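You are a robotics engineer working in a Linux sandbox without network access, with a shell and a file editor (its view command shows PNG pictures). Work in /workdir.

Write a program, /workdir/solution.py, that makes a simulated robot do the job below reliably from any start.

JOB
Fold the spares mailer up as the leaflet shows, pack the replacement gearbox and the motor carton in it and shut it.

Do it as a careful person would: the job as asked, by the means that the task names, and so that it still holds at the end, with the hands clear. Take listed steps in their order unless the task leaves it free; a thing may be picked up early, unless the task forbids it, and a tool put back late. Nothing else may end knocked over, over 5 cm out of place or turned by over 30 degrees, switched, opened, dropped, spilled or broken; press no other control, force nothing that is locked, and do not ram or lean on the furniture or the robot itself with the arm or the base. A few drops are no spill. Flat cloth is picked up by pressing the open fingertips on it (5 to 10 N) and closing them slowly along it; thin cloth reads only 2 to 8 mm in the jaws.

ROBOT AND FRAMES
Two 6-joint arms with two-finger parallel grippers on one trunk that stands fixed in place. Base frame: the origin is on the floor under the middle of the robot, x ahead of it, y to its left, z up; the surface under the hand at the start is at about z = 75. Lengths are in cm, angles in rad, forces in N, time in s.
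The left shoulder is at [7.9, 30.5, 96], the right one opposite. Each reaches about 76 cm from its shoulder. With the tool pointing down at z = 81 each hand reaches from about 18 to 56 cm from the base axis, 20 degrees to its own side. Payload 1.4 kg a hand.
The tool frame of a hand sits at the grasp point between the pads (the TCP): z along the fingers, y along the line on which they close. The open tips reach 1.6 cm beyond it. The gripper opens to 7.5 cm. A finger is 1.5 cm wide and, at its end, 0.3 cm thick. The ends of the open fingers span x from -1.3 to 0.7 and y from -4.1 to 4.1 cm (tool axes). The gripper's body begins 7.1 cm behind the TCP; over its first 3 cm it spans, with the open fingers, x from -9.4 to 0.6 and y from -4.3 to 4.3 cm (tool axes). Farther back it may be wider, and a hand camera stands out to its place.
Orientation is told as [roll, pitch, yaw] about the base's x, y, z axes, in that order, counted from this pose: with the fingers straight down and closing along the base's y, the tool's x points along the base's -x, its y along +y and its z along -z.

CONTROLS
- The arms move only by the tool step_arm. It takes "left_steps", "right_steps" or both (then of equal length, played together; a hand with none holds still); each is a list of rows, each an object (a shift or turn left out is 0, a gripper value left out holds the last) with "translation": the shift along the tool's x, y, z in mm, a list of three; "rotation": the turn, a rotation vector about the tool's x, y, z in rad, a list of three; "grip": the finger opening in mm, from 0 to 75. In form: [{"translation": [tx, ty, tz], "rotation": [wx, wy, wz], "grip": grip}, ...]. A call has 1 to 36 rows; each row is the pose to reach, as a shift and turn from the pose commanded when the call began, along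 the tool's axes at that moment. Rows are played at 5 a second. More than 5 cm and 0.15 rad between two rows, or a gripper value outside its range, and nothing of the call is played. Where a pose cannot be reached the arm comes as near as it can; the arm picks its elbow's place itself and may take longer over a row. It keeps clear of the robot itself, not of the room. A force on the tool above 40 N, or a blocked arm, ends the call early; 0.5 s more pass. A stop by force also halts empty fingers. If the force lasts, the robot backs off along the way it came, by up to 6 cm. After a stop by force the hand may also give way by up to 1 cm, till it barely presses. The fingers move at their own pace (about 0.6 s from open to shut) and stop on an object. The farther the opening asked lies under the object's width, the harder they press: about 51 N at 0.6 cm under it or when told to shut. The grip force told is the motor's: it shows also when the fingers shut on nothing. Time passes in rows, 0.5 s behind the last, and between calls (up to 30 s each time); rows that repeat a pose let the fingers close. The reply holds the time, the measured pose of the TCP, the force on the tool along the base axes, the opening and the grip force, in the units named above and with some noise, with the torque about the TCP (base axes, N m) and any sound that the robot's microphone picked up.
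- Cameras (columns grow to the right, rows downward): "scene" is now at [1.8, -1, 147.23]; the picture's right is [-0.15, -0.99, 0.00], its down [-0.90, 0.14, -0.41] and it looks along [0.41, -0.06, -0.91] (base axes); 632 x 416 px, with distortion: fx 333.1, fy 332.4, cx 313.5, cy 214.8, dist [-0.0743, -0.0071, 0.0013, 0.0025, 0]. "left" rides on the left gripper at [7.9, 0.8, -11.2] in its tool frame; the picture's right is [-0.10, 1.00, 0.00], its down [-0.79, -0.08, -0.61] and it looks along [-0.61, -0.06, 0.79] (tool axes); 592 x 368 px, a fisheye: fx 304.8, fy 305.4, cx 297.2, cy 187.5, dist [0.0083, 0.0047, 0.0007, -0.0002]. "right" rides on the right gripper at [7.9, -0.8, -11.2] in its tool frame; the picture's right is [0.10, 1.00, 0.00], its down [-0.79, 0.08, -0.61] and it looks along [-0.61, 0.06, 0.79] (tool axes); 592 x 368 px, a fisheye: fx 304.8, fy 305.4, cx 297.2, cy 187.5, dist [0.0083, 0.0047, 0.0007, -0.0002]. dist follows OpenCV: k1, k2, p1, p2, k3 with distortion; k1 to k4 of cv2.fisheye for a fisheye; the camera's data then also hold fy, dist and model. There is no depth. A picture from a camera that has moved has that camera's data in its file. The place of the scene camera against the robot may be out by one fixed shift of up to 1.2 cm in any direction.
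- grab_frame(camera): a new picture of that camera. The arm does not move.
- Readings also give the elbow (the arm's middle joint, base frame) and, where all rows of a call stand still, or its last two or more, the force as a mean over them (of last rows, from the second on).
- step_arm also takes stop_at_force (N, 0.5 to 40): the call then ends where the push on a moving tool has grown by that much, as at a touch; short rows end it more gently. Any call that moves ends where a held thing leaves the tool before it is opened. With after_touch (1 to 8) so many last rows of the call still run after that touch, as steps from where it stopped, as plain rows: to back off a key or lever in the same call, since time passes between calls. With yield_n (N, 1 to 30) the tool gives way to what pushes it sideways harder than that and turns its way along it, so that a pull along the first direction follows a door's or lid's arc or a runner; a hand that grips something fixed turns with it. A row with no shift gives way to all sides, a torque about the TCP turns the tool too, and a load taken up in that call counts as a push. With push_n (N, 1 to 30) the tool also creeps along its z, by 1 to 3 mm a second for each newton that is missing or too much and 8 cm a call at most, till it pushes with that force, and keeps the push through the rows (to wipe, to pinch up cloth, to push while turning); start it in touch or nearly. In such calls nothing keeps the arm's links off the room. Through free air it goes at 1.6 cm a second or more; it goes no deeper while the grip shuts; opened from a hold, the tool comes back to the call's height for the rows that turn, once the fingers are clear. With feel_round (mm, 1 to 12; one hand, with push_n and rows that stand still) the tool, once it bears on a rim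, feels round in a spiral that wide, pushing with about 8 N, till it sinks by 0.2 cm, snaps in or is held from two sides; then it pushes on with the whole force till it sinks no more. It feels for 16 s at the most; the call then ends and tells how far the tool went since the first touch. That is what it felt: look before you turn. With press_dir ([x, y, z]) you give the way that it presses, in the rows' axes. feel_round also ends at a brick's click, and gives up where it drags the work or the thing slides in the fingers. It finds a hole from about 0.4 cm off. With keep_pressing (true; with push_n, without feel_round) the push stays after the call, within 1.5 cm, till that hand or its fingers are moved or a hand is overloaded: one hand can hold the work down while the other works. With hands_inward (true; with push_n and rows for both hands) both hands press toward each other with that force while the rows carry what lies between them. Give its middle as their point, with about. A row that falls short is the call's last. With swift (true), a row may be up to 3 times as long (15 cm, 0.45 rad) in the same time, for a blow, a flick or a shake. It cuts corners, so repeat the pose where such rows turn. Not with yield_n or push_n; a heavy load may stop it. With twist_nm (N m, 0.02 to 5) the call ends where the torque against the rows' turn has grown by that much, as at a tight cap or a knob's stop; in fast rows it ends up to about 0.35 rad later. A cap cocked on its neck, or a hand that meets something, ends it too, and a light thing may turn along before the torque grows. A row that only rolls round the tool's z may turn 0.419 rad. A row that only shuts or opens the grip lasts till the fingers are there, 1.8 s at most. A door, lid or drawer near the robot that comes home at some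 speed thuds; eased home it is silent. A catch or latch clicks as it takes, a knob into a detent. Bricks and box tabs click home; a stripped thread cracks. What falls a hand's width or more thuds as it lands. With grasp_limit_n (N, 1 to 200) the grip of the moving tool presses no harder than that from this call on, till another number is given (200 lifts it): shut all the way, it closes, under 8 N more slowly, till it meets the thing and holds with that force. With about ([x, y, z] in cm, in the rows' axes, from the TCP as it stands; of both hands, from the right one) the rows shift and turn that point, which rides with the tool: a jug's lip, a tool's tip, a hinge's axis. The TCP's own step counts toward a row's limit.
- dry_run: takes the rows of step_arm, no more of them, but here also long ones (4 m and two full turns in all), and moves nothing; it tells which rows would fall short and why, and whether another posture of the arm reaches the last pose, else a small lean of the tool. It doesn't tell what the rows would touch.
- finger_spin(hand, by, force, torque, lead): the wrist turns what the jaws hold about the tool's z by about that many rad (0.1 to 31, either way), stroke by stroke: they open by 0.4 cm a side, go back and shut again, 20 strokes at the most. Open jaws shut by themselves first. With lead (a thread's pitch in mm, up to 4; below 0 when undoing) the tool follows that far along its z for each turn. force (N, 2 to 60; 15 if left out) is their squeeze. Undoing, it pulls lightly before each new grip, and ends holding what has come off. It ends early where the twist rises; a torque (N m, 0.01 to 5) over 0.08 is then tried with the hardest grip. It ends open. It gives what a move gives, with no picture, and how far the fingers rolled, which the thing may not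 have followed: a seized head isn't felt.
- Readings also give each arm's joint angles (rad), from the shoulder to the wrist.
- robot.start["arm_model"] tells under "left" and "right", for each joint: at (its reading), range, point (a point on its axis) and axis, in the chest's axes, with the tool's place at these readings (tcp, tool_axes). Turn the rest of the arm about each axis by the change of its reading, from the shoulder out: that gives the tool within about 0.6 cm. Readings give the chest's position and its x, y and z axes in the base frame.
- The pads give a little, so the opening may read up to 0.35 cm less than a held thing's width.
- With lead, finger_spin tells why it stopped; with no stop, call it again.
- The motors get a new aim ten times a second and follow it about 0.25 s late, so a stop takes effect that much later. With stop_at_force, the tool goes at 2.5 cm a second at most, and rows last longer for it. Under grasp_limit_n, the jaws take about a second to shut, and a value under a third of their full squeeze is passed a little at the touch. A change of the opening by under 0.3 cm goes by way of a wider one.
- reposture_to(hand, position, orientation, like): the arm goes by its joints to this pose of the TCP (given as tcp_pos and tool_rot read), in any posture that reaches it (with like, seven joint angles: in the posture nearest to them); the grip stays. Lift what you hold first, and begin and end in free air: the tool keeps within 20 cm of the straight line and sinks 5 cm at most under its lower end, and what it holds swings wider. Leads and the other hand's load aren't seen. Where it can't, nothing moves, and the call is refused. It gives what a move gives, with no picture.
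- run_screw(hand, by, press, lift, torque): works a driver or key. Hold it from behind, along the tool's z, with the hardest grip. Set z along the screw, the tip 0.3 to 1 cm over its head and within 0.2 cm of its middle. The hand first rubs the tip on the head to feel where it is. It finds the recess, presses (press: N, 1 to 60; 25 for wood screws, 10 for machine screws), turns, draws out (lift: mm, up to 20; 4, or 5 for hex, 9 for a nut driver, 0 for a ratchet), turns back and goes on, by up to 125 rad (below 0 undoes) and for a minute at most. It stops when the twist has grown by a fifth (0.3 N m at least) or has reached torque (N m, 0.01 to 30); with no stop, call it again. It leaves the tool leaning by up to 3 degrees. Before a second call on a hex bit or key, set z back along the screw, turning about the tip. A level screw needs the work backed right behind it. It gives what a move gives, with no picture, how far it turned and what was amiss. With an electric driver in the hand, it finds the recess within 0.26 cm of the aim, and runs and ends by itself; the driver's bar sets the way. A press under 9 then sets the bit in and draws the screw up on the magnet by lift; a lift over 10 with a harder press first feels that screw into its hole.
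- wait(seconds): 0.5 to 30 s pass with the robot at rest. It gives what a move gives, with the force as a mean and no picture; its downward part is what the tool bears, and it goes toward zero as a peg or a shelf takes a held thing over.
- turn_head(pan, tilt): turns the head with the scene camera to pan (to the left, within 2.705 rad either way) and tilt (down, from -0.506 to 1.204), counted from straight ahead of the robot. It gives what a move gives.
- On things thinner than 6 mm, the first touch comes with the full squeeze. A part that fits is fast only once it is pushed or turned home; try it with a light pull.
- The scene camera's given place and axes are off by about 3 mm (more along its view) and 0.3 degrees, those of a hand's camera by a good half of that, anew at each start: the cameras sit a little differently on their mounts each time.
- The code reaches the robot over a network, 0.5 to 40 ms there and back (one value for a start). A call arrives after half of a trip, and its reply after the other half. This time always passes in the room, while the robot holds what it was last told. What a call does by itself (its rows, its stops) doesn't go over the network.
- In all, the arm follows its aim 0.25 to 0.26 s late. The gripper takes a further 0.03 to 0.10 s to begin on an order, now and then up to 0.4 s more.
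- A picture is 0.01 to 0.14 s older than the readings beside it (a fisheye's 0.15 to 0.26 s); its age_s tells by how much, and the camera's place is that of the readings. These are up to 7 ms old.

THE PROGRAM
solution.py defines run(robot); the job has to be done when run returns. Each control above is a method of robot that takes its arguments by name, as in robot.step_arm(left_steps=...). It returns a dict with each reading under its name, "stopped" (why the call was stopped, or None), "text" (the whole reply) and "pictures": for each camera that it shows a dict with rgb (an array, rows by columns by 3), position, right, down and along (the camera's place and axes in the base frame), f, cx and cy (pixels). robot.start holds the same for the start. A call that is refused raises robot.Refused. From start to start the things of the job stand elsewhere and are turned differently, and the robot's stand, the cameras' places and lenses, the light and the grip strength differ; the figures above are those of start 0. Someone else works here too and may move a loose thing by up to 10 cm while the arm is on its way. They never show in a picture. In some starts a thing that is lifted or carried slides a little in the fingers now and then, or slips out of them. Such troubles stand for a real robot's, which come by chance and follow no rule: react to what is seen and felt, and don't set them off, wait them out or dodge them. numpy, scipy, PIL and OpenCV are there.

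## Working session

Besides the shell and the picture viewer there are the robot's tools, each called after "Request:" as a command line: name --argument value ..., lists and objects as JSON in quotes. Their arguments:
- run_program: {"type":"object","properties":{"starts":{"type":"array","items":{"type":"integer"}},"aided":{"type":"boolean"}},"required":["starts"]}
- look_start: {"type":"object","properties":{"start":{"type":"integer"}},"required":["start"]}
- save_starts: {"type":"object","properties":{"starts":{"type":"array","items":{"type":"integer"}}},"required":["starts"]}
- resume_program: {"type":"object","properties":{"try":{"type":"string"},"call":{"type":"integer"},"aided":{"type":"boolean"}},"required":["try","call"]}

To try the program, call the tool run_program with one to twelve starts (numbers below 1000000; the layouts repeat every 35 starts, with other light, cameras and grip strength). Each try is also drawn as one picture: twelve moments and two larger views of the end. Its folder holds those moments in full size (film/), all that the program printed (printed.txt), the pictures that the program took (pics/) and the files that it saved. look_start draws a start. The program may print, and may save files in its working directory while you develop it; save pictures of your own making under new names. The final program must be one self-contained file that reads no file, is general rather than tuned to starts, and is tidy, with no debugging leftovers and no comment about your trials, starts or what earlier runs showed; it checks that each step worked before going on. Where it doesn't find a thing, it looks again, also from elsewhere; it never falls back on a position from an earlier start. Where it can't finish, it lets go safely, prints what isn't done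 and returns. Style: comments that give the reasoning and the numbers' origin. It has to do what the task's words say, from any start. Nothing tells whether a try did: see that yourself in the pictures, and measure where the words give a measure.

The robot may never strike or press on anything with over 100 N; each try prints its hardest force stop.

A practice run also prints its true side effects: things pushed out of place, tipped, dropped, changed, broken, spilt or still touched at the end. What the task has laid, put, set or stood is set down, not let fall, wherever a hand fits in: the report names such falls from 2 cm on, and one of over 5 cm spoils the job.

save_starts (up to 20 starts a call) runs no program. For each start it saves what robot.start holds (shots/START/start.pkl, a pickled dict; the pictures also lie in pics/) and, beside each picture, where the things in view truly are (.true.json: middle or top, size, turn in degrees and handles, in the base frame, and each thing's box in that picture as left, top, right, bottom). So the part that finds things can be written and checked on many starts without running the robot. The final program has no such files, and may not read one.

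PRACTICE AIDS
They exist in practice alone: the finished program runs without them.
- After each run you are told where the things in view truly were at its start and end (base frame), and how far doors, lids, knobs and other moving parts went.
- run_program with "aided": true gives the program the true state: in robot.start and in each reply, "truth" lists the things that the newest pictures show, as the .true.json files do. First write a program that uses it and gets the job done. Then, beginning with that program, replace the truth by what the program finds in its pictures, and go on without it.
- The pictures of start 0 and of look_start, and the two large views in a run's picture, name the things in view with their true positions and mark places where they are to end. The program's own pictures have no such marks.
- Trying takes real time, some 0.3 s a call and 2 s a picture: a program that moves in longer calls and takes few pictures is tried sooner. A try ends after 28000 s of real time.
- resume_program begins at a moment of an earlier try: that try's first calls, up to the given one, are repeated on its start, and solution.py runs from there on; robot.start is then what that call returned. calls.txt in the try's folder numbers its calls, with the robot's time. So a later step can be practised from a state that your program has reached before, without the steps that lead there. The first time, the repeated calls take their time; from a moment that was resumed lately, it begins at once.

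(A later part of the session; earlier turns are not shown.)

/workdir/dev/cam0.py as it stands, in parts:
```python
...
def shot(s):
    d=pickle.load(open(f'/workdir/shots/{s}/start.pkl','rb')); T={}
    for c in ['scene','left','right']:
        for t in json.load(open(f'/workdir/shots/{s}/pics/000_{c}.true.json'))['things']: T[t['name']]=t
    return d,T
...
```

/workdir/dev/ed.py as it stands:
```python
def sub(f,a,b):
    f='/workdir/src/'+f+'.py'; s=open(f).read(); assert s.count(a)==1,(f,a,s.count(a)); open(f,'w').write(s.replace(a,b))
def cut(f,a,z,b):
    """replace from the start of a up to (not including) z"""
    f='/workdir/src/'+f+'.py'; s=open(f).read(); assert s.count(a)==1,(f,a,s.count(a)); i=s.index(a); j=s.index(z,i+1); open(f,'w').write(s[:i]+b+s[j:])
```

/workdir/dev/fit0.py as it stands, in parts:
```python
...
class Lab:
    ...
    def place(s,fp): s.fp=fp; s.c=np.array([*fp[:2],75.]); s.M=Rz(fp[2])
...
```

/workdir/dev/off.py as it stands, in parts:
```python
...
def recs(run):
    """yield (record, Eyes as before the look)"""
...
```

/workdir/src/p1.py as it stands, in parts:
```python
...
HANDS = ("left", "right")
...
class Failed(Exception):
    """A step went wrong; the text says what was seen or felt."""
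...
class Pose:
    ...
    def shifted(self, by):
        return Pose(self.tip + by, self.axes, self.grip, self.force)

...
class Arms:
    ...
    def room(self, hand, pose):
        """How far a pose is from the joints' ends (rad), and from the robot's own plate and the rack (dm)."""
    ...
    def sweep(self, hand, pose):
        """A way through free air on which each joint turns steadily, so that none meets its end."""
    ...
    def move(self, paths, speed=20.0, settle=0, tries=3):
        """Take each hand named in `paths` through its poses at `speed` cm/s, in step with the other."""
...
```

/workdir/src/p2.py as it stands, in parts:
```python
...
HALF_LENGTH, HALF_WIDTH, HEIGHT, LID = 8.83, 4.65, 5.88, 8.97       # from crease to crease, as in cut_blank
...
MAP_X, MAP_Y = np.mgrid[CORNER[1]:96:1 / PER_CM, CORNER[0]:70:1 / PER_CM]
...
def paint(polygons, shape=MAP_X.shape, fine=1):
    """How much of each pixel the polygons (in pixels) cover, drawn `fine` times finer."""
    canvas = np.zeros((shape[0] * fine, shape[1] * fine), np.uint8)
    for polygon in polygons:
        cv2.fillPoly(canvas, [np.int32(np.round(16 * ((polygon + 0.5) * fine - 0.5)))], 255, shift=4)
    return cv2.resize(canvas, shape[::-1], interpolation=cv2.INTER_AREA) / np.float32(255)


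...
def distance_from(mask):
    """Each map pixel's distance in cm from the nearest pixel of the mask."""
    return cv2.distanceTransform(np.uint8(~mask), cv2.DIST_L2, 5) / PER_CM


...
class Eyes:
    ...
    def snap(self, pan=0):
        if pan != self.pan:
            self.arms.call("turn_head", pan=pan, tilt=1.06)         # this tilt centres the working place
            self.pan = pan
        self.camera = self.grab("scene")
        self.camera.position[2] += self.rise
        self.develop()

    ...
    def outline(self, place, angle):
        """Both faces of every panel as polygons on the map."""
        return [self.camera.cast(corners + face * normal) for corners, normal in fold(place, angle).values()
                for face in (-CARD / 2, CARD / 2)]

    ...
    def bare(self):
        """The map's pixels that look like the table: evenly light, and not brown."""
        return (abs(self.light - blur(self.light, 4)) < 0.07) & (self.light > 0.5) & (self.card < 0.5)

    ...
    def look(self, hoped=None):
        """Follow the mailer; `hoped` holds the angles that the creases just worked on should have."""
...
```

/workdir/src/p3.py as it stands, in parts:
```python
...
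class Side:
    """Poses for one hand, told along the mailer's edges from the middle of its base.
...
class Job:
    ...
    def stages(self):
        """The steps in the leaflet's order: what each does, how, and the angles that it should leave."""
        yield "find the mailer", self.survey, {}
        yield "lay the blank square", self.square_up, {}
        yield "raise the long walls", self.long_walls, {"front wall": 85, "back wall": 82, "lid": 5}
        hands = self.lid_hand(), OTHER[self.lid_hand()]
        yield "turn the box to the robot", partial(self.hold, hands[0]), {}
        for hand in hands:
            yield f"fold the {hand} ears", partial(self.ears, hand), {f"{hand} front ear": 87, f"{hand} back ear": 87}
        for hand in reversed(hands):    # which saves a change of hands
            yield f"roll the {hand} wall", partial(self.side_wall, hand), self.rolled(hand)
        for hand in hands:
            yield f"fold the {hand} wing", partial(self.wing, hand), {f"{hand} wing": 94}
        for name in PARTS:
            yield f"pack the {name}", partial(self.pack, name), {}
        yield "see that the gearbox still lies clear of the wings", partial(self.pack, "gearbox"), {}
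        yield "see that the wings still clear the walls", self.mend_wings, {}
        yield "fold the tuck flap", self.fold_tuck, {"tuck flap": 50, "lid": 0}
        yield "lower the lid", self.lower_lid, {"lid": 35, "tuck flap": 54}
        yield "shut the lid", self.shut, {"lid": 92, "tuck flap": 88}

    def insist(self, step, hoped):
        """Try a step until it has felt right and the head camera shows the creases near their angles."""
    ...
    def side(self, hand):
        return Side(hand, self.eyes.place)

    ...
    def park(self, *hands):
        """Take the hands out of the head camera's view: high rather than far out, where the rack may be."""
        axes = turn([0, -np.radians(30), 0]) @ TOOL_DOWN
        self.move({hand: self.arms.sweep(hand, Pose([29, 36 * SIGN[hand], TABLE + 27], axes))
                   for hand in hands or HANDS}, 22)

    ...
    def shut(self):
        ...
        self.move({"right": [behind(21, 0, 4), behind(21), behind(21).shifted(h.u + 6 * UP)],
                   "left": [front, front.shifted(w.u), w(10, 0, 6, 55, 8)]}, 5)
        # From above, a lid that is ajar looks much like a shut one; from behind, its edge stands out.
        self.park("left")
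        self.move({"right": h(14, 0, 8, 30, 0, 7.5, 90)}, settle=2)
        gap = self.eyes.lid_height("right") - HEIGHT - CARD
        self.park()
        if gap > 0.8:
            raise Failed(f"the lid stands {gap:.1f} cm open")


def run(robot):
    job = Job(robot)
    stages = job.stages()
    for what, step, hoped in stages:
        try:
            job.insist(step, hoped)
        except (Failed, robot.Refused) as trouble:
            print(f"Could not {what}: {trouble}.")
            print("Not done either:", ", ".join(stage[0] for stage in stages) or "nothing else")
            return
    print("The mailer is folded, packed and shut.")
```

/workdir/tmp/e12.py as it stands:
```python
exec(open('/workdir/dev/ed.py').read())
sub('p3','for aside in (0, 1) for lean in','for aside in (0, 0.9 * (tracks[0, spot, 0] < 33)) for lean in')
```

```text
truly, at the end (base frame, cm): spares mailer middle [40.8, -0.6, 75.1], turned -175.0 degrees; replacement gearbox middle [41.7, -3.7, 76.3], turned -175.0 degrees; spares mailer inside top [40.8, -1.0, 75.3], turned -175.0 degrees; spares mailer front wall middle [40.4, 4.1, 78.1], turned to 89.2 degrees (shut 90.0, open 0.0); spares mailer right back ear middle [32.5, -3.9, 77.9], turned to 89.4 degrees (shut 90.0, open 0.0); spares mailer tuck flap middle [40.4, 3.8, 78.0], turned to 87.9 degrees (shut 90.0, open 0.0); spares mailer right wall top middle [32.3, -1.4, 81.1], turned to 81.1 degrees (shut 90.0, open 0.0); spares mailer back wall middle [41.2, -5.2, 78.1], turned to 91.3 degrees (shut 90.0, open 0.0); spares mailer right lid wing middle [33.3, -1.4, 78.7], turned to 96.3 degrees (shut 90.0, open 0.0); spares mailer right outer wall middle [31.9, -1.4, 78.1], turned to 89.6 degrees (shut 90.0, open 0.0);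 spares mailer right inner wall middle [32.7, -1.3, 78.3], turned to 98.1 degrees (shut 90.0, open 0.0); spares mailer lid middle [40.8, -0.7, 80.8], turned to 91.7 degrees (shut 90.0, open 0.0)
truly, parts that move: spares mailer right lid wing turns from 90 (shut) to 0 (open) degrees: 0 at the start, 0 to 167.1 on the way, 96.3 at the end; spares mailer right back ear turns from 90 (shut) to 0 (open) degrees: 0 at the start, -10.8 to 141.4 on the way, 89.4 at the end; spares mailer lid turns from 90 (shut) to 0 (open) degrees: -0 at the start, -9.9 to 91.7 on the way, 91.7 at the end; spares mailer back wall turns from 90 (shut) to 0 (open) degrees: -0 at the start, -0 to 141.4 on the way, 91.3 at the end; spares mailer right outer wall turns from 90 (shut) to 0 (open) degrees: -0 at the start, -0 to 90.4 on the way, 89.6 at the end; spares mailer right wall top turns from 90 (shut) to 0 (open) degrees: -0 at the start, -0 to 92.1 on the way, 81.1 at the end; spares mailer tuck flap turns from 90 (shut) to 0 (open) degrees: -0 at the start, -1.1 to 132.7 on the way, 87.9 at the end; spares mailer right inner wall turns from 90 (shut) to 0 (open) degrees: -0 at the start, -0 to 108.8 on the way, 98.1 at the end
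The mailer is folded, packed and shut.

start 245: the program ran to its end; ended at 611 s after 347 calls; force stops 0; side effects: none; picture: runs/076_start245/film.png
truly, at the start (base frame, cm): spares mailer middle [33.2, -15.6, 75.1], turned 154.0 degrees; replacement gearbox middle [44.2, 22.8, 76.0], turned -78.0 degrees; spares mailer inside top [33.1, -16.0, 75.3], turned 154.0 degrees; motor carton middle [33.6, -43.9, 76.0], turned -156.0 degrees; spares mailer lid middle [26.7, -29.2, 75.1], turned to -0.0 degrees (shut 90.0, open 0.0); spares mailer back wall middle [29.9, -22.5, 75.1], turned to -0.0 degrees (shut 90.0, open 0.0); spares mailer left lid wing middle [35.6, -33.4, 75.1], turned to 0.0 degrees (shut 90.0, open 0.0); spares mailer tuck flap middle [23.7, -35.5, 75.1], turned to -0.0 degrees (shut 90.0, open 0.0); spares mailer left back ear middle [39.5, -26.8, 75.1], turned to 0.0 degrees (shut 90.0, open 0.0); spares mailer right lid wing middle [17.9, -24.9, 75.1], turned to 0.0 degrees (shut 90.0, open 0.0); spares mailer right back ear middle [20.5, -17.8, 75.1], turned to 0.0 degrees (shut 90.0, open 0.0); spares mailer left outer wall middle [43.9, -20.7, 75.1], turned to -0.0 degrees (shut 90.0, open 0.0); spares mailer right outer wall middle [22.6, -10.5, 75.1], turned to -0.0 degrees (shut 90.0, open 0.0); spares mailer left wall top middle [46.8, -22.1, 75.1], turned to -0.0 degrees (shut 90.0, open 0.0); spares mailer front wall middle [36.5, -8.8, 75.1], turned to 0.0 degrees (shut 90.0, open 0.0); spares mailer right wall top middle [19.6, -9.1, 75.1], turned to -0.0 degrees (shut 90.0, open 0.0)
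truly, at the end (base frame, cm): spares mailer middle [40.4, 0.2, 75.1], turned -176.0 degrees; replacement gearbox middle [40.7, -2.9, 76.3], turned -174.0 degrees; spares mailer inside top [40.4, -0.2, 75.3], turned -176.0 degrees; spares mailer right back ear middle [32.1, -3.0, 77.9], turned to 89.4 degrees (shut 90.0, open 0.0); spares mailer right wall top middle [31.9, -0.5, 81.1], turned to 80.3 degrees (shut 90.0, open 0.0); spares mailer back wall middle [40.7, -4.4, 78.1], turned to 91.3 degrees (shut 90.0, open 0.0); spares mailer front wall middle [40.0, 4.9, 78.1], turned to 89.1 degrees (shut 90.0, open 0.0); spares mailer right lid wing middle [33.0, -0.6, 78.7], turned to 98.0 degrees (shut 90.0, open 0.0); spares mailer tuck flap middle [40.0, 4.6, 78.0], turned to 87.9 degrees (shut 90.0, open 0.0); spares mailer right outer wall middle [31.6, -0.5, 78.1], turned to 89.6 degrees (shut 90.0, open 0.0); spares mailer right inner wall middle [32.3, -0.4, 78.3], turned to 98.9 degrees (shut 90.0, open 0.0); spares mailer lid middle [40.4, 0.2, 80.8], turned to 91.7 degrees (shut 90.0, open 0.0)
truly, parts that move: spares mailer lid turns from 90 (shut) to 0 (open) degrees: -0 at the start, -11.4 to 91.7 on the way, 91.7 at the end; spares mailer back wall turns from 90 (shut) to 0 (open) degrees: -0 at the start, -0.1 to 142.9 on the way, 91.3 at the end; spares mailer left lid wing turns from 90 (shut) to 0 (open) degrees: 0 at the start, 0 to 163.3 on the way, 97.1 at the end; spares mailer tuck flap turns from 90 (shut) to 0 (open) degrees: -0 at the start, -0.5 to 116.3 on the way, 87.9 at the end; spares mailer left back ear turns from 90 (shut) to 0 (open) degrees: 0 at the start, -14.1 to 139.8 on the way, 89.4 at the end; spares mailer right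 lid wing turns from 90 (shut) to 0 (open) degrees: 0 at the start, 0 to 165 on the way, 98 at the end; spares mailer right back ear turns from 90 (shut) to 0 (open) degrees: 0 at the start, -14.1 to 154.4 on the way, 89.4 at the end; spares mailer left outer wall turns from 90 (shut) to 0 (open) degrees: -0 at the start, -0 to 90.4 on the way, 89.6 at the end
The mailer is folded, packed and shut.

start 246: the program ran to its end; ended at 614 s after 346 calls; force stops 0; side effects: none; picture: runs/076_start246/film.png
truly, at the start (base frame, cm): spares mailer middle [46.6, 8.8, 75.1], turned -93.0 degrees; replacement gearbox middle [57.3, 32.6, 76.0], turned 154.0 degrees; spares mailer inside top [47.0, 8.7, 75.3], turned -93.0 degrees; motor carton middle [53.3, -35.0, 76.0], turned 53.0 degrees; spares mailer right front ear middle [38.6, -1.3, 75.1], turned to -0.0 degrees (shut 90.0, open 0.0); spares mailer right inner wall middle [45.6, -9.5, 75.1], turned to -0.0 degrees (shut 90.0, open 0.0); spares mailer right wall top middle [45.8, -6.3, 75.1], turned to -0.0 degrees (shut 90.0, open 0.0); spares mailer right outer wall middle [45.9, -3.0, 75.1], turned to -0.0 degrees (shut 90.0, open 0.0); spares mailer front wall middle [39.0, 9.2, 75.1], turned to 0.0 degrees (shut 90.0, open 0.0); spares mailer right back ear middle [53.5, -2.1, 75.1], turned to 0.0 degrees (shut 90.0, open 0.0); spares mailer left inner wall middle [47.6, 27.0, 75.1], turned to -0.0 degrees (shut 90.0, open 0.0); spares mailer left front ear middle [39.8, 19.7, 75.1], turned to -0.0 degrees (shut 90.0, open 0.0); packing box middle [3.0, 73.0, 79.0], turned 3.0 degrees; spares mailer left wall top middle [47.4, 23.8, 75.1], turned to -0.0 degrees (shut 90.0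, open 0.0); spares mailer back wall middle [54.2, 8.3, 75.1], turned to -0.0 degrees (shut 90.0, open 0.0); spares mailer left outer wall middle [47.3, 20.5, 75.1], turned to -0.0 degrees (shut 90.0, open 0.0)
truly, at the end (base frame, cm): spares mailer middle [40.4, 0.8, 75.1], turned 180.0 degrees; replacement gearbox middle [40.8, -2.4, 76.3], turned 1.0 degrees; spares mailer inside top [40.4, 0.4, 75.3], turned 180.0 degrees; motor carton middle [40.3, 2.0, 76.3], turned 0.0 degrees; spares mailer front wall middle [40.4, 5.4, 78.1], turned to 91.3 degrees (shut 90.0, open 0.0); spares mailer right front ear middle [31.9, 3.4, 77.9], turned to 89.4 degrees (shut 90.0, open 0.0); spares mailer tuck flap middle [40.4, 5.1, 78.0], turned to 85.8 degrees (shut 90.0, open 0.0); spares mailer back wall middle [40.4, -3.9, 78.1], turned to 89.3 degrees (shut 90.0, open 0.0); spares mailer right wall top middle [31.9, 0.8, 81.1], turned to 79.5 degrees (shut 90.0, open 0.0); spares mailer right back ear middle [31.9, -1.9, 78.0], turned to 89.4 degrees (shut 90.0, open 0.0); spares mailer right lid wing middle [32.9, 0.4, 78.7], turned to 95.3 degrees (shut 90.0, open 0.0); spares mailer right inner wall middle [32.2, 0.8, 78.3], turned to 99.6 degrees (shut 90.0, open 0.0); spares mailer right outer wall middle [31.5, 0.8, 78.1], turned to 89.6 degrees (shut 90.0, open 0.0); spares mailer lid middle [40.4, 0.5, 80.8], turned to 93.6 degrees (shut 90.0, open 0.0)
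truly, parts that move: spares mailer right front ear turns from 90 (shut) to 0 (open) degrees: -0 at the start, -20.3 to 151.4 on the way, 89.4 at the end; spares mailer right inner wall turns from 90 (shut) to 0 (open) degrees: -0 at the start, -0 to 109.5 on the way, 99.6 at the end; spares mailer right wall top turns from 90 (shut) to 0 (open) degrees: -0 at the start, -0 to 94 on the way, 79.5 at the end; spares mailer right outer wall turns from 90 (shut) to 0 (open) degrees: -0 at the start, -1 to 90.5 on the way, 89.6 at the end; spares mailer front wall turns from 90 (shut) to 0 (open) degrees: 0 at the start, 0 to 145.5 on the way, 91.3 at the end; spares mailer right back ear turns from 90 (shut) to 0 (open) degrees: 0 at the start, -11.2 to 153 on the way, 89.4 at the end; spares mailer left inner wall turns from 90 (shut) to 0 (open) degrees: -0 at the start, -0 to 108.7 on the way, 99.6 at the end; spares mailer left front ear turns from 90 (shut) to 0 (open) degrees: -0 at the start, -20.3 to 145.2 on the way, 89.4 at the end
The mailer is folded, packed and shut.
```

```bash
cd /workdir && python3 - <<'E'
import cv2,numpy as np,glob
O=[]
for s in range(235,247):
    fs=sorted(glob.glob(f'runs/076_start{s}/pics/*_scene.png'))
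    t=[cv2.resize(cv2.imread(f)[165:275,265:375],(200,200),interpolation=cv2.INTER_CUBIC) for f in (fs[-3],fs[-1])]
    im=np.hstack(t); cv2.putText(im,str(s),(4,18),0,.6,(0,0,255),2); O.append(im)
cv2.imwrite('tmp/ends.png',np.vstack([np.hstack(O[i:i+3]) for i in range(0,12,3)]))
E
md5sum solution.py keep/final_076.py; cat runs/076_start2*/printed.txt | sort | uniq -c; tail -3 runs/076_start243/calls.txt | cut -c1-200; for s in 240 243; do echo $s $(ls runs/076_start$s/pics/*.png | sed 's/.*\///; s/.png//; s/_scene/s/; s/_left/L/; s/_right/R/'); done
```

```text
7b01d991b221c8caf2ad52aaa432b3a1  solution.py
7b01d991b221c8caf2ad52aaa432b3a1  keep/final_076.py
     12 The mailer is folded, packed and shut.
394 704.6 s grab_frame
395 708.2 s step_arm
396 708.2 s grab_frame
240 000L 000R 000s 003s 005L 006R 009L 010R 012L 013R 016s 017s 018s 019s 020s 022L 034s 035s 036s 041R 052s 053s 054s 060s 062L 063R 065L 066R 069L 070R 072L 073R 076L 077R 079L 080R 082s 083s 112s 130s 132s 143s 147s 149s 151s 159s 181s 189s 210s 247s 254s 258s 288s 295s 320s 330s 337s 347s 353s 354s 356L 361s 367s 368s 369s 371R 381s 382s 383s 384s 385s 389s 398s 400s 405s 410s 427R 429s
243 000L 000R 000s 003s 005L 006R 009L 010R 012L 013R 016s 017s 018s 019s 020s 022L 034s 035s 036s 042R 053s 054s 055s 061s 067s 069L 070R 072L 073R 076L 077R 079L 080R 083L 084R 086L 087R 089s 090s 119s 138s 140s 154s 158s 160s 162s 170s 192s 200s 220s 227s 231s 251s 289s 296s 321s 331s 338s 348s 354s 355s 357L 362s 368s 369s 370s 372R 382s 383s 384s 385s 386s 390s 399s 401s 406s 411s 428R 430s
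```

View /workdir/tmp/ends.png

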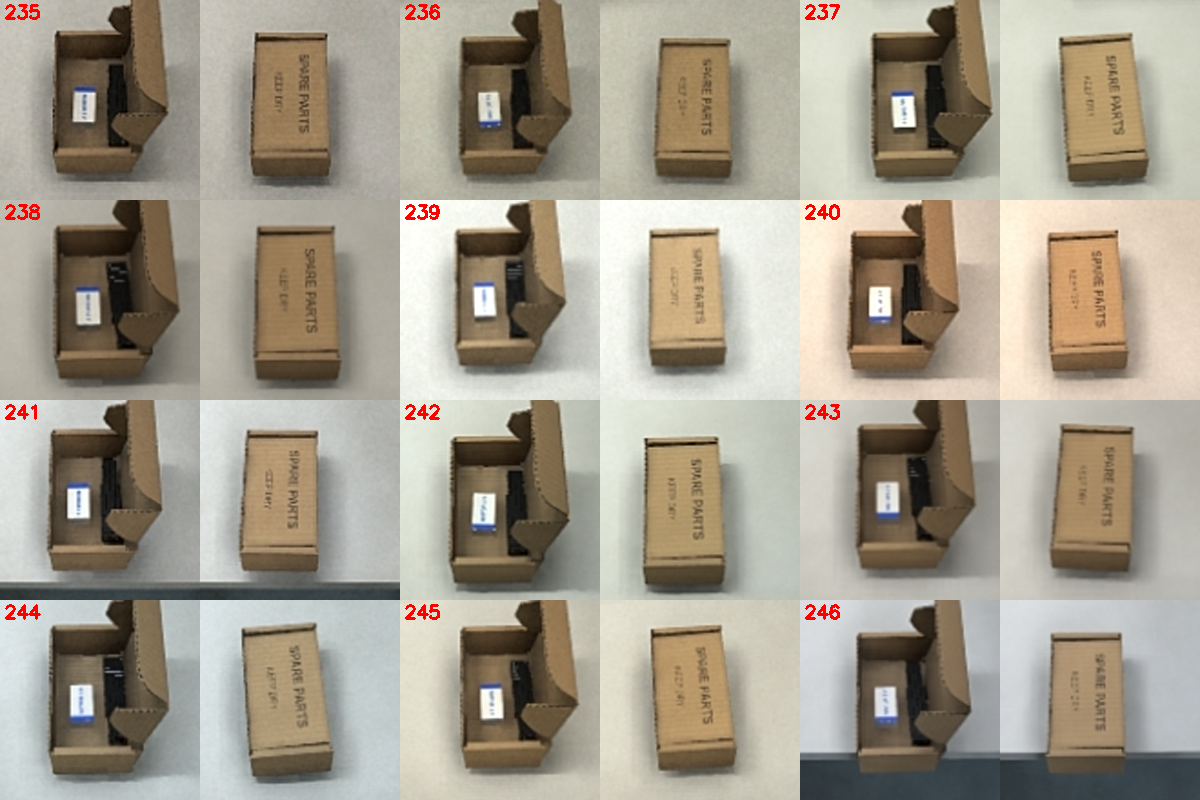

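```bash
cd /workdir && cat > tmp/t_edge.py <<'E'
exec(open('/workdir/dev/off.py').read())
edge={}
for s in list(range(35))+list(range(1000,1160)):
    T=shot(s)[1]
    if 'packing box' in T: edge[s%35]=T['packing box']['centre'][0]+32
    elif 'clipboard' in T: edge[s%35]=T['clipboard']['centre'][0]-20.5
print({e:[l for l in sorted(edge) if edge[l]==e] for e in sorted(set(edge.values()))},[l for l in range(35) if l not in edge])
seen={int(d.split('start')[1]):d for d in sorted(glob.glob('runs/0[5-7]*_start*')) if glob.glob(d+'/rec.pkl') and glob.glob(d+'/pics/003_scene.png')}
R={}
for s,d in seen.items():
    try: e,E=next(recs(d))
    except Exception as x: continue
    E.snap(); blank=distance_from(paint(E.outline(E.place,E.angle))>0); beside=(blank>2)&(abs(MAP_Y)<36)
    off=(E.bare()&beside).sum(1)<.25*beside.sum(1); R.setdefault(edge.get(s%35,-(s%35)),[]).append(float(MAP_X[off&(MAP_X[:,0]<E.place[0]),0].max(initial=0)-1.5))
for k in sorted(R): print(k,len(R[k]),min(R[k]),max(R[k]))
A=E.arms
for hand in HANDS:
    w=Side(hand,(40,0,np.pi))
    for out,back in ((20,20),(34,20),(10,20)):
        print(hand,out,back,[round(float(A.room(hand,w(0,v,z,out,back,0,90))),2) for v,z in ((11.5,12),(11.5,3.5),(8,3.5),(2,3.5))])
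E
python3 tmp/t_edge.py
```

```text
{20.0: [0, 7, 28], 25.0: [20, 24, 25, 29, 30, 33], 30.0: [6, 14, 22, 31], 35.0: [1, 3, 4, 10, 11]} [2, 5, 8, 9, 12, 13, 15, 16, 17, 18, 19, 21, 23, 26, 27, 32, 34]
-34 2 18.75 18.75
-32 3 23.5 24.25
-27 4 17.25 18.0
-26 3 18.25 19.5
-23 3 17.75 19.0
-21 4 23.0 24.75
-19 3 23.25 24.5
-18 3 19.0 20.0
-17 3 18.5 19.75
-16 3 23.25 24.25
-15 3 23.0 24.75
-13 4 17.0 19.0
-12 3 19.25 19.75
-9 4 20.0 20.5
-8 3 18.0 19.25
-5 4 32.75 34.5
-2 3 24.0 24.75
20.0 11 17.75 20.25
25.0 17 22.75 25.25
30.0 14 27.75 29.5
35.0 16 33.0 35.5
left 20 20 [0.68, 0.4, 0.75, 1.09]
left 34 20 [0.57, 0.4, 0.69, 0.88]
left 10 20 [0.69, 0.4, 0.75, 1.18]
right 20 20 [0.68, 0.4, 0.75, 1.09]
right 34 20 [0.57, 0.4, 0.69, 0.88]
right 10 20 [0.69, 0.4, 0.75, 1.18]
```

```bash
cd /workdir && python3 - <<'E'
exec(open('dev/ed.py').read())
sub('p3','''self.shut, {"lid": 92, "tuck flap": 88}
''','''self.shut, {"lid": 92, "tuck flap": 88}
        yield "leave the box clear of the table's edge", self.slide_from_edge, {}
''')
sub('p3','''            raise Failed(f"the lid stands {gap:.1f} cm open")
''','''            raise Failed(f"the lid stands {gap:.1f} cm open")

    def slide_from_edge(self):
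        """Where the table is far off, the arms' best place lies partly over its edge: push the shut box on."""
        for _ in range(3):
            overhang = self.eyes.edge + 1 + HALF_LENGTH - self.eyes.place[0]    # 1 cm for the doubt about the edge
            if overhang < 0:
                return
            w, before, end = self.side("left"), HALF_LENGTH + 2.5, HALF_LENGTH - overhang - 2
            above, beside, pushed = (w(0, v, z, 20, 25, 0, 90) for v, z in ((before, 13), (before, 3.5), (end, 3.5)))
            self.move({"left": self.arms.sweep("left", above) + [beside]})
            self.move({"left": [pushed, pushed.shifted(2 * w.v)]}, 4)
            self.move({"left": above})
            self.park("left")
            self.eyes.look()
        raise Failed("the box stays over the table's edge")
''')
E
cat src/p1.py src/p2.py src/p3.py > solution.py; python3 -m py_compile solution.py; awk 'length>120' solution.py; cp solution.py keep/final_077.py; md5sum solution.py
```

```text
935d7fcd919b05c194556be4944a35b2  solution.py
```

Request:
run_program --starts '[247,248,249,250,251,252,253,255,256,258,259,281]'

```text
start 247: the program ran to its end; ended at 633 s after 362 calls; force stops 0; side effects: none; picture: runs/077_start247/film.png
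truly, at the start (base frame, cm): spares mailer middle [46.0, -7.8, 75.1], turned -12.0 degrees; replacement gearbox middle [43.7, 30.2, 76.0], turned -153.0 degrees; spares mailer inside top [46.1, -7.4, 75.3], turned -12.0 degrees; motor carton middle [50.8, -25.0, 76.0], turned 167.0 degrees; spares mailer left lid wing middle [39.4, 8.9, 75.1], turned to 0.0 degrees (shut 90.0, open 0.0); spares mailer left back ear middle [37.2, 1.6, 75.1], turned to 0.0 degrees (shut 90.0, open 0.0); spares mailer left inner wall middle [28.1, -4.2, 75.1], turned to -0.0 degrees (shut 90.0, open 0.0); spares mailer left wall top middle [31.2, -4.8, 75.1], turned to -0.0 degrees (shut 90.0, open 0.0); spares mailer left outer wall middle [34.4, -5.4, 75.1], turned to -0.0 degrees (shut 90.0, open 0.0); spares mailer lid middle [49.0, 6.9, 75.1], turned to -0.0 degrees (shut 90.0, open 0.0); spares mailer back wall middle [47.5, -0.3, 75.1], turned to -0.0 degrees (shut 90.0, open 0.0); spares mailer tuck flap middle [50.4, 13.9, 75.1], turned to -0.0 degrees (shut 90.0, open 0.0); spares mailer left front ear middle [34.2, -13.0, 75.1], turned to -0.0 degrees (shut 90.0, open 0.0); spares mailer right lid wing middle [58.6, 4.9, 75.1], turned to 0.0 degrees (shut 90.0, open 0.0); spares mailer front wall middle [44.5, -15.2, 75.1], turned to 0.0 degrees (shut 90.0, open 0.0); spares mailer right back ear middle [57.8, -2.6, 75.1], turned to 0.0 degrees (shut 90.0, open 0.0)
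truly, at the end (base frame, cm): spares mailer middle [40.6, -1.0, 75.1], turned -177.0 degrees; replacement gearbox middle [41.0, -4.0, 76.3], turned 4.0 degrees; spares mailer inside top [40.6, -1.4, 75.3], turned -177.0 degrees; spares mailer right back ear middle [32.2, -4.0, 77.9], turned to 89.4 degrees (shut 90.0, open 0.0); spares mailer right wall top middle [32.1, -1.5, 81.1], turned to 81.5 degrees (shut 90.0, open 0.0); spares mailer back wall middle [40.8, -5.6, 78.1], turned to 91.3 degrees (shut 90.0, open 0.0); spares mailer front wall middle [40.3, 3.7, 78.1], turned to 89.1 degrees (shut 90.0, open 0.0); spares mailer tuck flap middle [40.3, 3.4, 78.0], turned to 87.9 degrees (shut 90.0, open 0.0); spares mailer right lid wing middle [33.1, -1.6, 78.7], turned to 95.5 degrees (shut 90.0, open 0.0); spares mailer right inner wall middle [32.4, -1.4, 78.3], turned to 97.8 degrees (shut 90.0, open 0.0); spares mailer right outer wall middle [31.7, -1.5, 78.1], turned to 89.6 degrees (shut 90.0, open 0.0); spares mailer lid middle [40.6, -1.0, 80.8], turned to 91.7 degrees (shut 90.0, open 0.0)
truly, parts that move: spares mailer left lid wing turns from 90 (shut) to 0 (open) degrees: 0 at the start, 0 to 161.4 on the way, 94.5 at the end; spares mailer left back ear turns from 90 (shut) to 0 (open) degrees: 0 at the start, -15 to 141.9 on the way, 89.4 at the end; spares mailer left inner wall turns from 90 (shut) to 0 (open) degrees: -0 at the start, -0 to 111.1 on the way, 99 at the end; spares mailer left wall top turns from 90 (shut) to 0 (open) degrees: -0 at the start, -0 to 90.4 on the way, 80.2 at the end; spares mailer left outer wall turns from 90 (shut) to 0 (open) degrees: -0 at the start, -0 to 90.5 on the way, 89.6 at the end; spares mailer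 lid turns from 90 (shut) to 0 (open) degrees: -0 at the start, -10.1 to 91.7 on the way, 91.7 at the end; spares mailer back wall turns from 90 (shut) to 0 (open) degrees: -0 at the start, -0.1 to 143.4 on the way, 91.3 at the end; spares mailer tuck flap turns from 90 (shut) to 0 (open) degrees: -0 at the start, -1.5 to 128 on the way, 87.9 at the end
The mailer is folded, packed and shut.

start 248: the program ran to its end; ended at 664 s after 369 calls; force stops 0; side effects: none; picture: runs/077_start248/film.png
truly, at the start (base frame, cm): spares mailer middle [45.5, -6.8, 75.1], turned -86.0 degrees; replacement gearbox middle [62.4, 14.2, 76.0], turned -137.0 degrees; spares mailer inside top [45.9, -6.8, 75.3], turned -86.0 degrees; motor carton middle [56.8, -23.5, 76.0], turned -128.0 degrees; packing box middle [3.0, 63.0, 79.0], turned 3.0 degrees; packing box lid middle [2.5, 72.0, 89.0], turned to 105.0 degrees (shut 0.0, open 120.0); spares mailer right inner wall middle [46.9, -25.0, 75.1], turned to -0.0 degrees (shut 90.0, open 0.0); spares mailer right front ear middle [38.9, -17.8, 75.1], turned to -0.0 degrees (shut 90.0, open 0.0); spares mailer right wall top middle [46.6, -21.8, 75.1], turned to -0.0 degrees (shut 90.0, open 0.0); spares mailer left inner wall middle [44.1, 11.4, 75.1], turned to -0.0 degrees (shut 90.0, open 0.0); spares mailer right outer wall middle [46.4, -18.6, 75.1], turned to -0.0 degrees (shut 90.0, open 0.0); spares mailer left wall top middle [44.4, 8.3, 75.1], turned to -0.0 degrees (shut 90.0, open 0.0)
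truly, at the end (base frame, cm): spares mailer middle [45.4, -0.4, 75.1], turned -180.0 degrees; replacement gearbox middle [45.7, -3.4, 76.3], turned 1.0 degrees; spares mailer right wall top middle [36.9, -0.4, 81.1], turned to 81.8 degrees (shut 90.0, open 0.0); spares mailer back wall middle [45.4, -5.0, 78.1], turned to 91.3 degrees (shut 90.0, open 0.0); spares mailer right lid wing middle [37.9, -0.6, 78.7], turned to 95.6 degrees (shut 90.0, open 0.0); spares mailer right outer wall middle [36.5, -0.4, 78.1], turned to 89.6 degrees (shut 90.0, open 0.0); spares mailer front wall middle [45.4, 4.3, 78.1], turned to 89.1 degrees (shut 90.0, open 0.0); packing box middle [3.0, 63.0, 79.0], turned 3.0 degrees; spares mailer lid middle [45.4, -0.4, 80.8], turned to 91.6 degrees (shut 90.0, open 0.0)
truly, parts that move: packing box lid turns from 0 (shut) to 120 (open) degrees: 105 at the start, 105 to 105 on the way, 105 at the end; spares mailer right inner wall turns from 90 (shut) to 0 (open) degrees: -0 at the start, -0 to 110.5 on the way, 97.3 at the end; spares mailer right front ear turns from 90 (shut) to 0 (open) degrees: -0 at the start, -16.5 to 153.8 on the way, 89.3 at the end; spares mailer right wall top turns from 90 (shut) to 0 (open) degrees: -0 at the start, -0 to 93.3 on the way, 81.8 at the end; spares mailer left inner wall turns from 90 (shut) to 0 (open) degrees: -0 at the start, -0 to 109.2 on the way, 97.8 at the end; spares mailer right outer wall turns from 90 (shut) to 0 (open) degrees: -0 at the start, -0 to 90.5 on the way, 89.6 at the end; spares mailer left wall top turns from 90 (shut) to 0 (open) degrees: -0 at the start, -0 to 93.5 on the way, 81.4 at the end; spares mailer front wall turns from 90 (shut) to 0 (open) degrees: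 0 at the start, 0 to 144 on the way, 89.1 at the end
The mailer is folded, packed and shut.

start 249: the program ran to its end; ended at 623 s after 338 calls; force stops 0; side effects: none; picture: runs/077_start249/film.png
truly, at the start (base frame, cm): spares mailer middle [46.8, 17.5, 75.1], turned -99.0 degrees; replacement gearbox middle [51.3, 46.2, 76.0], turned -50.0 degrees; spares mailer inside top [47.2, 17.4, 75.3], turned -99.0 degrees; motor carton middle [57.0, -23.5, 76.0], turned 174.0 degrees; spares mailer left front ear middle [41.2, 29.1, 75.1], turned to -0.0 degrees (shut 90.0, open 0.0); packing box middle [3.0, 78.0, 79.0], turned 3.0 degrees; spares mailer left inner wall middle [49.8, 35.5, 75.1], turned to -0.0 degrees (shut 90.0, open 0.0); spares mailer left wall top middle [49.2, 32.4, 75.1], turned to -0.0 degrees (shut 90.0, open 0.0); packing box lid middle [2.5, 87.0, 89.0], turned to 105.0 degrees (shut 0.0, open 120.0); spares mailer left outer wall middle [48.7, 29.1, 75.1], turned to -0.0 degrees (shut 90.0, open 0.0); spares mailer front wall middle [39.3, 18.7, 75.1], turned to 0.0 degrees (shut 90.0, open 0.0)
truly, at the end (base frame, cm): spares mailer middle [45.2, 0.7, 75.1], turned 180.0 degrees; replacement gearbox middle [45.4, -2.4, 76.3], turned -177.0 degrees; spares mailer inside top [45.2, 0.3, 75.3], turned 180.0 degrees; spares mailer right wall top middle [36.6, 0.8, 81.1], turned to 79.8 degrees (shut 90.0, open 0.0); spares mailer front wall middle [45.2, 5.3, 78.1], turned to 91.3 degrees (shut 90.0, open 0.0); spares mailer right back ear middle [36.6, -1.9, 78.0], turned to 89.4 degrees (shut 90.0, open 0.0); spares mailer tuck flap middle [45.2, 5.0, 78.0], turned to 85.8 degrees (shut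 90.0, open 0.0); spares mailer back wall middle [45.1, -4.0, 78.1], turned to 89.3 degrees (shut 90.0, open 0.0); spares mailer right outer wall middle [36.3, 0.8, 78.1], turned to 89.6 degrees (shut 90.0, open 0.0); spares mailer right inner wall middle [37.0, 0.8, 78.3], turned to 99.4 degrees (shut 90.0, open 0.0); spares mailer right lid wing middle [37.7, 0.4, 78.7], turned to 96.5 degrees (shut 90.0, open 0.0)
truly, parts that move: spares mailer left front ear turns from 90 (shut) to 0 (open) degrees: -0 at the start, -21.9 to 156.7 on the way, 89.3 at the end; spares mailer left inner wall turns from 90 (shut) to 0 (open) degrees: -0 at the start, -0 to 110.1 on the way, 99.4 at the end; spares mailer left wall top turns from 90 (shut) to 0 (open) degrees: -0 at the start, -0 to 88.5 on the way, 79.8 at the end; packing box lid turns from 0 (shut) to 120 (open) degrees: 105 at the start, 105 to 105 on the way, 105 at the end; spares mailer left outer wall turns from 90 (shut) to 0 (open) degrees: -0 at the start, -0 to 90.5 on the way, 89.6 at the end; spares mailer front wall turns from 90 (shut) to 0 (open) degrees: 0 at the start, 0 to 146.1 on the way, 91.3 at the end; spares mailer right front ear turns from 90 (shut) to 0 (open) degrees: -0 at the start, -21.9 to 143.5 on the way, 89.3 at the end; spares mailer left back ear turns from 90 (shut) to 0 (open) degrees: 0 at the start, -11.2 to 134.3 on the way, 89.5 at the end
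The mailer is folded, packed and shut.

start 250: the program ran to its end; ended at 656 s after 364 calls; force stops 0; side effects: none; picture: runs/077_start250/film.png
truly, at the start (base frame, cm): spares mailer middle [47.5, 0.9, 75.1], turned -53.0 degrees; replacement gearbox middle [46.3, 30.6, 76.0], turned 145.0 degrees; spares mailer inside top [47.8, 1.1, 75.3], turned -53.0 degrees; motor carton middle [49.5, -35.0, 76.0], turned -99.0 degrees; spares mailer left inner wall middle [36.5, 15.5, 75.1], turned to -0.0 degrees (shut 90.0, open 0.0); spares mailer left wall top middle [38.4, 12.9, 75.1], turned to -0.0 degrees (shut 90.0, open 0.0); spares mailer left front ear middle [35.3, 4.8, 75.1], turned to -0.0 degrees (shut 90.0, open 0.0); spares mailer left outer wall middle [40.4, 10.3, 75.1], turned to -0.0 degrees (shut 90.0, open 0.0); spares mailer left back ear middle [47.1, 13.7, 75.1], turned to 0.0 degrees (shut 90.0, open 0.0); spares mailer front wall middle [41.5, -3.7, 75.1], turned to 0.0 degrees (shut 90.0, open 0.0); spares mailer right front ear middle [47.9, -12.0, 75.1], turned to -0.0 degrees (shut 90.0, open 0.0); spares mailer left lid wing middle [53.6, 17.8, 75.1], turned to 0.0 degrees (shut 90.0, open 0.0); spares mailer back wall middle [53.6, 5.5, 75.1], turned to -0.0 degrees (shut 90.0, open 0.0); spares mailer right outer wall middle [54.6, -8.5, 75.1], turned to -0.0 degrees (shut 90.0, open 0.0); spares mailer lid middle [59.5, 9.9, 75.1], turned to -0.0 degrees (shut 90.0, open 0.0); spares mailer right wall top middle [56.6, -11.2, 75.1], turned to -0.0 degrees (shut 90.0, open 0.0)
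truly, at the end (base frame, cm): spares mailer middle [45.5, -0.1, 75.1], turned -176.0 degrees; replacement gearbox middle [45.8, -2.5, 76.3], turned 5.0 degrees; spares mailer right back ear middle [37.2, -3.2, 77.9], turned to 89.4 degrees (shut 90.0, open 0.0); spares mailer right wall top middle [37.0, -0.7, 81.1], turned to 80.9 degrees (shut 90.0, open 0.0); spares mailer front wall middle [45.2, 4.6, 78.1], turned to 89.1 degrees (shut 90.0, open 0.0); spares mailer tuck flap middle [45.2, 4.3, 78.0], turned to 87.9 degrees (shut 90.0, open 0.0); spares mailer back wall middle [45.8, -4.7, 78.1], turned to 91.3 degrees (shut 90.0, open 0.0); spares mailer right lid wing middle [37.9, -0.8, 78.7], turned to 92.4 degrees (shut 90.0, open 0.0); spares mailer right outer wall middle [36.7, -0.7, 78.1], turned to 89.6 degrees (shut 90.0, open 0.0); spares mailer right inner wall middle [37.4, -0.6, 78.3], turned to 98.4 degrees (shut 90.0, open 0.0)
truly, parts that move: spares mailer left inner wall turns from 90 (shut) to 0 (open) degrees: -0 at the start, -0 to 109.2 on the way, 98.5 at the end; spares mailer left wall top turns from 90 (shut) to 0 (open) degrees: -0 at the start, -0 to 92.5 on the way, 80.7 at the end; spares mailer left front ear turns from 90 (shut) to 0 (open) degrees: -0 at the start, -23.5 to 152.9 on the way, 89.4 at the end; spares mailer left outer wall turns from 90 (shut) to 0 (open) degrees: -0 at the start, -0.8 to 90.5 on the way, 89.6 at the end; spares mailer left back ear turns from 90 (shut) to 0 (open) degrees: 0 at the start, -13.7 to 154.9 on the way, 89.4 at the end; spares mailer front wall turns from 90 (shut) to 0 (open) degrees: 0 at the start, 0 to 146.7 on the way, 89.1 at the end; spares mailer right front ear turns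 from 90 (shut) to 0 (open) degrees: -0 at the start, -23.5 to 147.5 on the way, 89.3 at the end; spares mailer left lid wing turns from 90 (shut) to 0 (open) degrees: 0 at the start, 0 to 166.8 on the way, 96.2 at the end
The mailer is folded, packed and shut.

start 251: the program ran to its end; ended at 650 s after 362 calls; force stops 0; side effects: none; picture: runs/077_start251/film.png
truly, at the start (base frame, cm): spares mailer middle [47.6, -5.0, 75.1], turned -65.0 degrees; replacement gearbox middle [59.5, 19.9, 76.0], turned -18.0 degrees; spares mailer inside top [47.9, -4.8, 75.3], turned -65.0 degrees; motor carton middle [41.7, -31.9, 76.0], turned -96.0 degrees; packing box middle [-2.0, 58.0, 79.0], turned 3.0 degrees; packing box lid middle [-2.5, 67.0, 89.0], turned to 105.0 degrees (shut 0.0, open 120.0); clipboard middle [50.5, 66.0, 75.9], turned -84.0 degrees; spares mailer left inner wall middle [39.7, 11.5, 75.1], turned to -0.0 degrees (shut 90.0, open 0.0); spares mailer right front ear middle [45.4, -17.7, 75.1], turned to -0.0 degrees (shut 90.0, open 0.0); spares mailer left wall top middle [41.1, 8.6, 75.1], turned to -0.0 degrees (shut 90.0, open 0.0)
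truly, at the end (base frame, cm): spares mailer middle [40.7, 0.2, 75.1], turned -180.0 degrees; replacement gearbox middle [41.0, -2.8, 76.3], turned -177.0 degrees; spares mailer inside top [40.7, -0.2, 75.3], turned -180.0 degrees; spares mailer front wall middle [40.7, 4.8, 78.1], turned to 90.6 degrees (shut 90.0, open 0.0); spares mailer right wall top middle [32.2, 0.2, 81.1], turned to 79.8 degrees (shut 90.0, open 0.0); spares mailer right outer wall middle [31.9, 0.2, 78.1], turned to 89.6 degrees (shut 90.0, open 0.0); spares mailer right lid wing middle [33.2, -0.1, 78.7], turned to 95.8 degrees (shut 90.0, open 0.0); spares mailer lid middle [40.7, 0.0, 80.8], turned to 93.0 degrees (shut 90.0, open 0.0); spares mailer back wall middle [40.7, -4.5, 78.1], turned to 90.0 degrees (shut 90.0, open 0.0); spares mailer right back ear middle [32.2, -2.5, 77.9], turned to 89.4 degrees (shut 90.0, open 0.0)
truly, parts that move: packing box lid turns from 0 (shut) to 120 (open) degrees: 105 at the start, 105 to 105 on the way, 105 at the end; spares mailer left inner wall turns from 90 (shut) to 0 (open) degrees: -0 at the start, -0 to 109.4 on the way, 98.9 at the end; spares mailer right front ear turns from 90 (shut) to 0 (open) degrees: -0 at the start, -22.6 to 147.1 on the way, 89.4 at the end; spares mailer left wall top turns from 90 (shut) to 0 (open) degrees: -0 at the start, -0 to 93.5 on the way, 80.3 at the end; spares mailer front wall turns from 90 (shut) to 0 (open) degrees: 0 at the start, 0 to 146.3 on the way, 90.6 at the end; spares mailer right inner wall turns from 90 (shut) to 0 (open) degrees: -0 at the start, -0 to 109.2 on the way, 99.4 at the end; spares mailer right wall top turns from 90 (shut) to 0 (open) degrees: -0 at the start, -0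 to 93.2 on the way, 79.8 at the end; spares mailer right outer wall turns from 90 (shut) to 0 (open) degrees: -0 at the start, -0 to 90.4 on the way, 89.6 at the end
The mailer is folded, packed and shut.

start 252: the program ran to its end; ended at 668 s after 384 calls; force stops 0; side effects: none; picture: runs/077_start252/film.png
truly, at the start (base frame, cm): spares mailer middle [42.1, -0.5, 75.1], turned -25.0 degrees; replacement gearbox middle [33.1, 49.5, 76.0], turned 170.0 degrees; spares mailer inside top [42.3, -0.1, 75.3], turned -25.0 degrees; motor carton middle [32.4, -18.2, 76.0], turned 41.0 degrees; spares mailer left lid wing middle [39.5, 17.3, 75.1], turned to 0.0 degrees (shut 90.0, open 0.0); spares mailer left back ear middle [35.7, 10.7, 75.1], turned to 0.0 degrees (shut 90.0, open 0.0); spares mailer left inner wall middle [25.6, 7.2, 75.1], turned to -0.0 degrees (shut 90.0, open 0.0); spares mailer left wall top middle [28.4, 5.9, 75.1], turned to -0.0 degrees (shut 90.0, open 0.0); spares mailer left outer wall middle [31.4, 4.5, 75.1], turned to -0.0 degrees (shut 90.0, open 0.0); spares mailer lid middle [48.5, 13.2, 75.1], turned to -0.0 degrees (shut 90.0, open 0.0); spares mailer tuck flap middle [51.5, 19.6, 75.1], turned to -0.0 degrees (shut 90.0, open 0.0); spares mailer back wall middle [45.3, 6.4, 75.1], turned to -0.0 degrees (shut 90.0, open 0.0); spares mailer left front ear middle [29.5, -2.8, 75.1], turned to -0.0 degrees (shut 90.0, open 0.0); spares mailer right lid wing middle [57.4, 9.0, 75.1], turned to 0.0 degrees (shut 90.0, open 0.0); spares mailer right back ear middle [54.8, 1.8, 75.1], turned to 0.0 degrees (shut 90.0, open 0.0); spares mailer front wall middle [38.9, -7.3, 75.1], turned to 0.0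 degrees (shut 90.0, open 0.0)
truly, at the end (base frame, cm): replacement gearbox middle [41.2, -2.8, 76.3], turned 4.0 degrees; spares mailer inside top [40.7, 0.0, 75.3], turned -176.0 degrees; spares mailer front wall middle [40.4, 5.0, 78.1], turned to 89.1 degrees (shut 90.0, open 0.0); spares mailer tuck flap middle [40.4, 4.7, 78.0], turned to 87.9 degrees (shut 90.0, open 0.0); spares mailer right wall top middle [32.2, -0.2, 81.1], turned to 79.5 degrees (shut 90.0, open 0.0); spares mailer right back ear middle [32.3, -2.7, 77.9], turned to 89.4 degrees (shut 90.0, open 0.0); spares mailer lid middle [40.7, 0.3, 80.8], turned to 91.7 degrees (shut 90.0, open 0.0); spares mailer right lid wing middle [33.3, -0.3, 78.7], turned to 98.9 degrees (shut 90.0, open 0.0); spares mailer right inner wall middle [32.5, -0.1, 78.3], turned to 99.7 degrees (shut 90.0, open 0.0); spares mailer right outer wall middle [31.8, -0.2, 78.1], turned to 89.6 degrees (shut 90.0, open 0.0); spares mailer back wall middle [40.9, -4.2, 78.1], turned to 91.3 degrees (shut 90.0, open 0.0)
truly, parts that move: spares mailer left lid wing turns from 90 (shut) to 0 (open) degrees: 0 at the start, 0 to 159.1 on the way, 93.8 at the end; spares mailer left back ear turns from 90 (shut) to 0 (open) degrees: 0 at the start, -14 to 138.6 on the way, 89.4 at the end; spares mailer left inner wall turns from 90 (shut) to 0 (open) degrees: -0 at the start, -0 to 112.4 on the way, 95 at the end; spares mailer left wall top turns from 90 (shut) to 0 (open) degrees: -0 at the start, -0 to 92.2 on the way, 84.2 at the end; spares mailer left outer wall turns from 90 (shut) to 0 (open) degrees: -0 at the start, -0 to 90.5 on the way, 89.5 at the end; spares mailer lid turns from 90 (shut) to 0 (open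) degrees: -0 at the start, -10.9 to 91.7 on the way, 91.7 at the end; spares mailer tuck flap turns from 90 (shut) to 0 (open) degrees: -0 at the start, -1.3 to 116.2 on the way, 87.9 at the end; spares mailer back wall turns from 90 (shut) to 0 (open) degrees: -0 at the start, -0.1 to 142.9 on the way, 91.3 at the end
The mailer is folded, packed and shut.

start 253: the program ran to its end; ended at 613 s after 351 calls; force stops 0; side effects: none; picture: runs/077_start253/film.png
truly, at the start (base frame, cm): spares mailer middle [44.3, -7.6, 75.1], turned 18.0 degrees; replacement gearbox middle [36.2, 24.4, 76.0], turned -156.0 degrees; spares mailer inside top [44.2, -7.2, 75.3], turned 18.0 degrees; motor carton middle [26.4, -35.1, 76.0], turned -43.0 degrees; spares mailer left front ear middle [36.7, -18.0, 75.1], turned to -0.0 degrees (shut 90.0, open 0.0); spares mailer left wall top middle [30.0, -12.4, 75.1], turned to -0.0 degrees (shut 90.0, open 0.0); spares mailer left inner wall middle [27.0, -13.4, 75.1], turned to -0.0 degrees (shut 90.0, open 0.0); spares mailer left outer wall middle [33.2, -11.3, 75.1], turned to -0.0 degrees (shut 90.0, open 0.0); spares mailer front wall middle [46.7, -14.8, 75.1], turned to 0.0 degrees (shut 90.0, open 0.0); spares mailer left lid wing middle [30.3, 3.5, 75.1], turned to 0.0 degrees (shut 90.0, open 0.0); spares mailer left back ear middle [32.0, -3.9, 75.1], turned to 0.0 degrees (shut 90.0, open 0.0); spares mailer tuck flap middle [37.4, 13.4, 75.1], turned to -0.0 degrees (shut 90.0, open 0.0); spares mailer lid middle [39.6, 6.7, 75.1], turned to -0.0 degrees (shut 90.0, open 0.0); spares mailer back wall middle [41.9, -0.4, 75.1], turned to -0.0 degrees (shut 90.0, open 0.0); spares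 mailer right front ear middle [56.7, -11.4, 75.1], turned to -0.0 degrees (shut 90.0, open 0.0); spares mailer right lid wing middle [48.9, 9.7, 75.1], turned to 0.0 degrees (shut 90.0, open 0.0)
truly, at the end (base frame, cm): spares mailer middle [40.6, -0.8, 75.1], turned -179.0 degrees; replacement gearbox middle [41.1, -3.9, 76.3], turned 1.0 degrees; spares mailer inside top [40.6, -1.2, 75.3], turned -179.0 degrees; spares mailer right back ear middle [32.2, -3.6, 77.9], turned to 89.4 degrees (shut 90.0, open 0.0); spares mailer front wall middle [40.5, 3.9, 78.1], turned to 89.1 degrees (shut 90.0, open 0.0); spares mailer right wall top middle [32.1, -1.0, 81.1], turned to 81.3 degrees (shut 90.0, open 0.0); spares mailer back wall middle [40.7, -5.4, 78.1], turned to 91.3 degrees (shut 90.0, open 0.0); spares mailer tuck flap middle [40.5, 3.6, 78.0], turned to 87.9 degrees (shut 90.0, open 0.0); spares mailer right lid wing middle [33.3, -1.1, 78.7], turned to 99.2 degrees (shut 90.0, open 0.0); spares mailer right outer wall middle [31.8, -1.0, 78.1], turned to 89.6 degrees (shut 90.0, open 0.0); spares mailer right inner wall middle [32.5, -1.0, 78.3], turned to 97.9 degrees (shut 90.0, open 0.0); spares mailer lid middle [40.6, -0.8, 80.8], turned to 91.7 degrees (shut 90.0, open 0.0)
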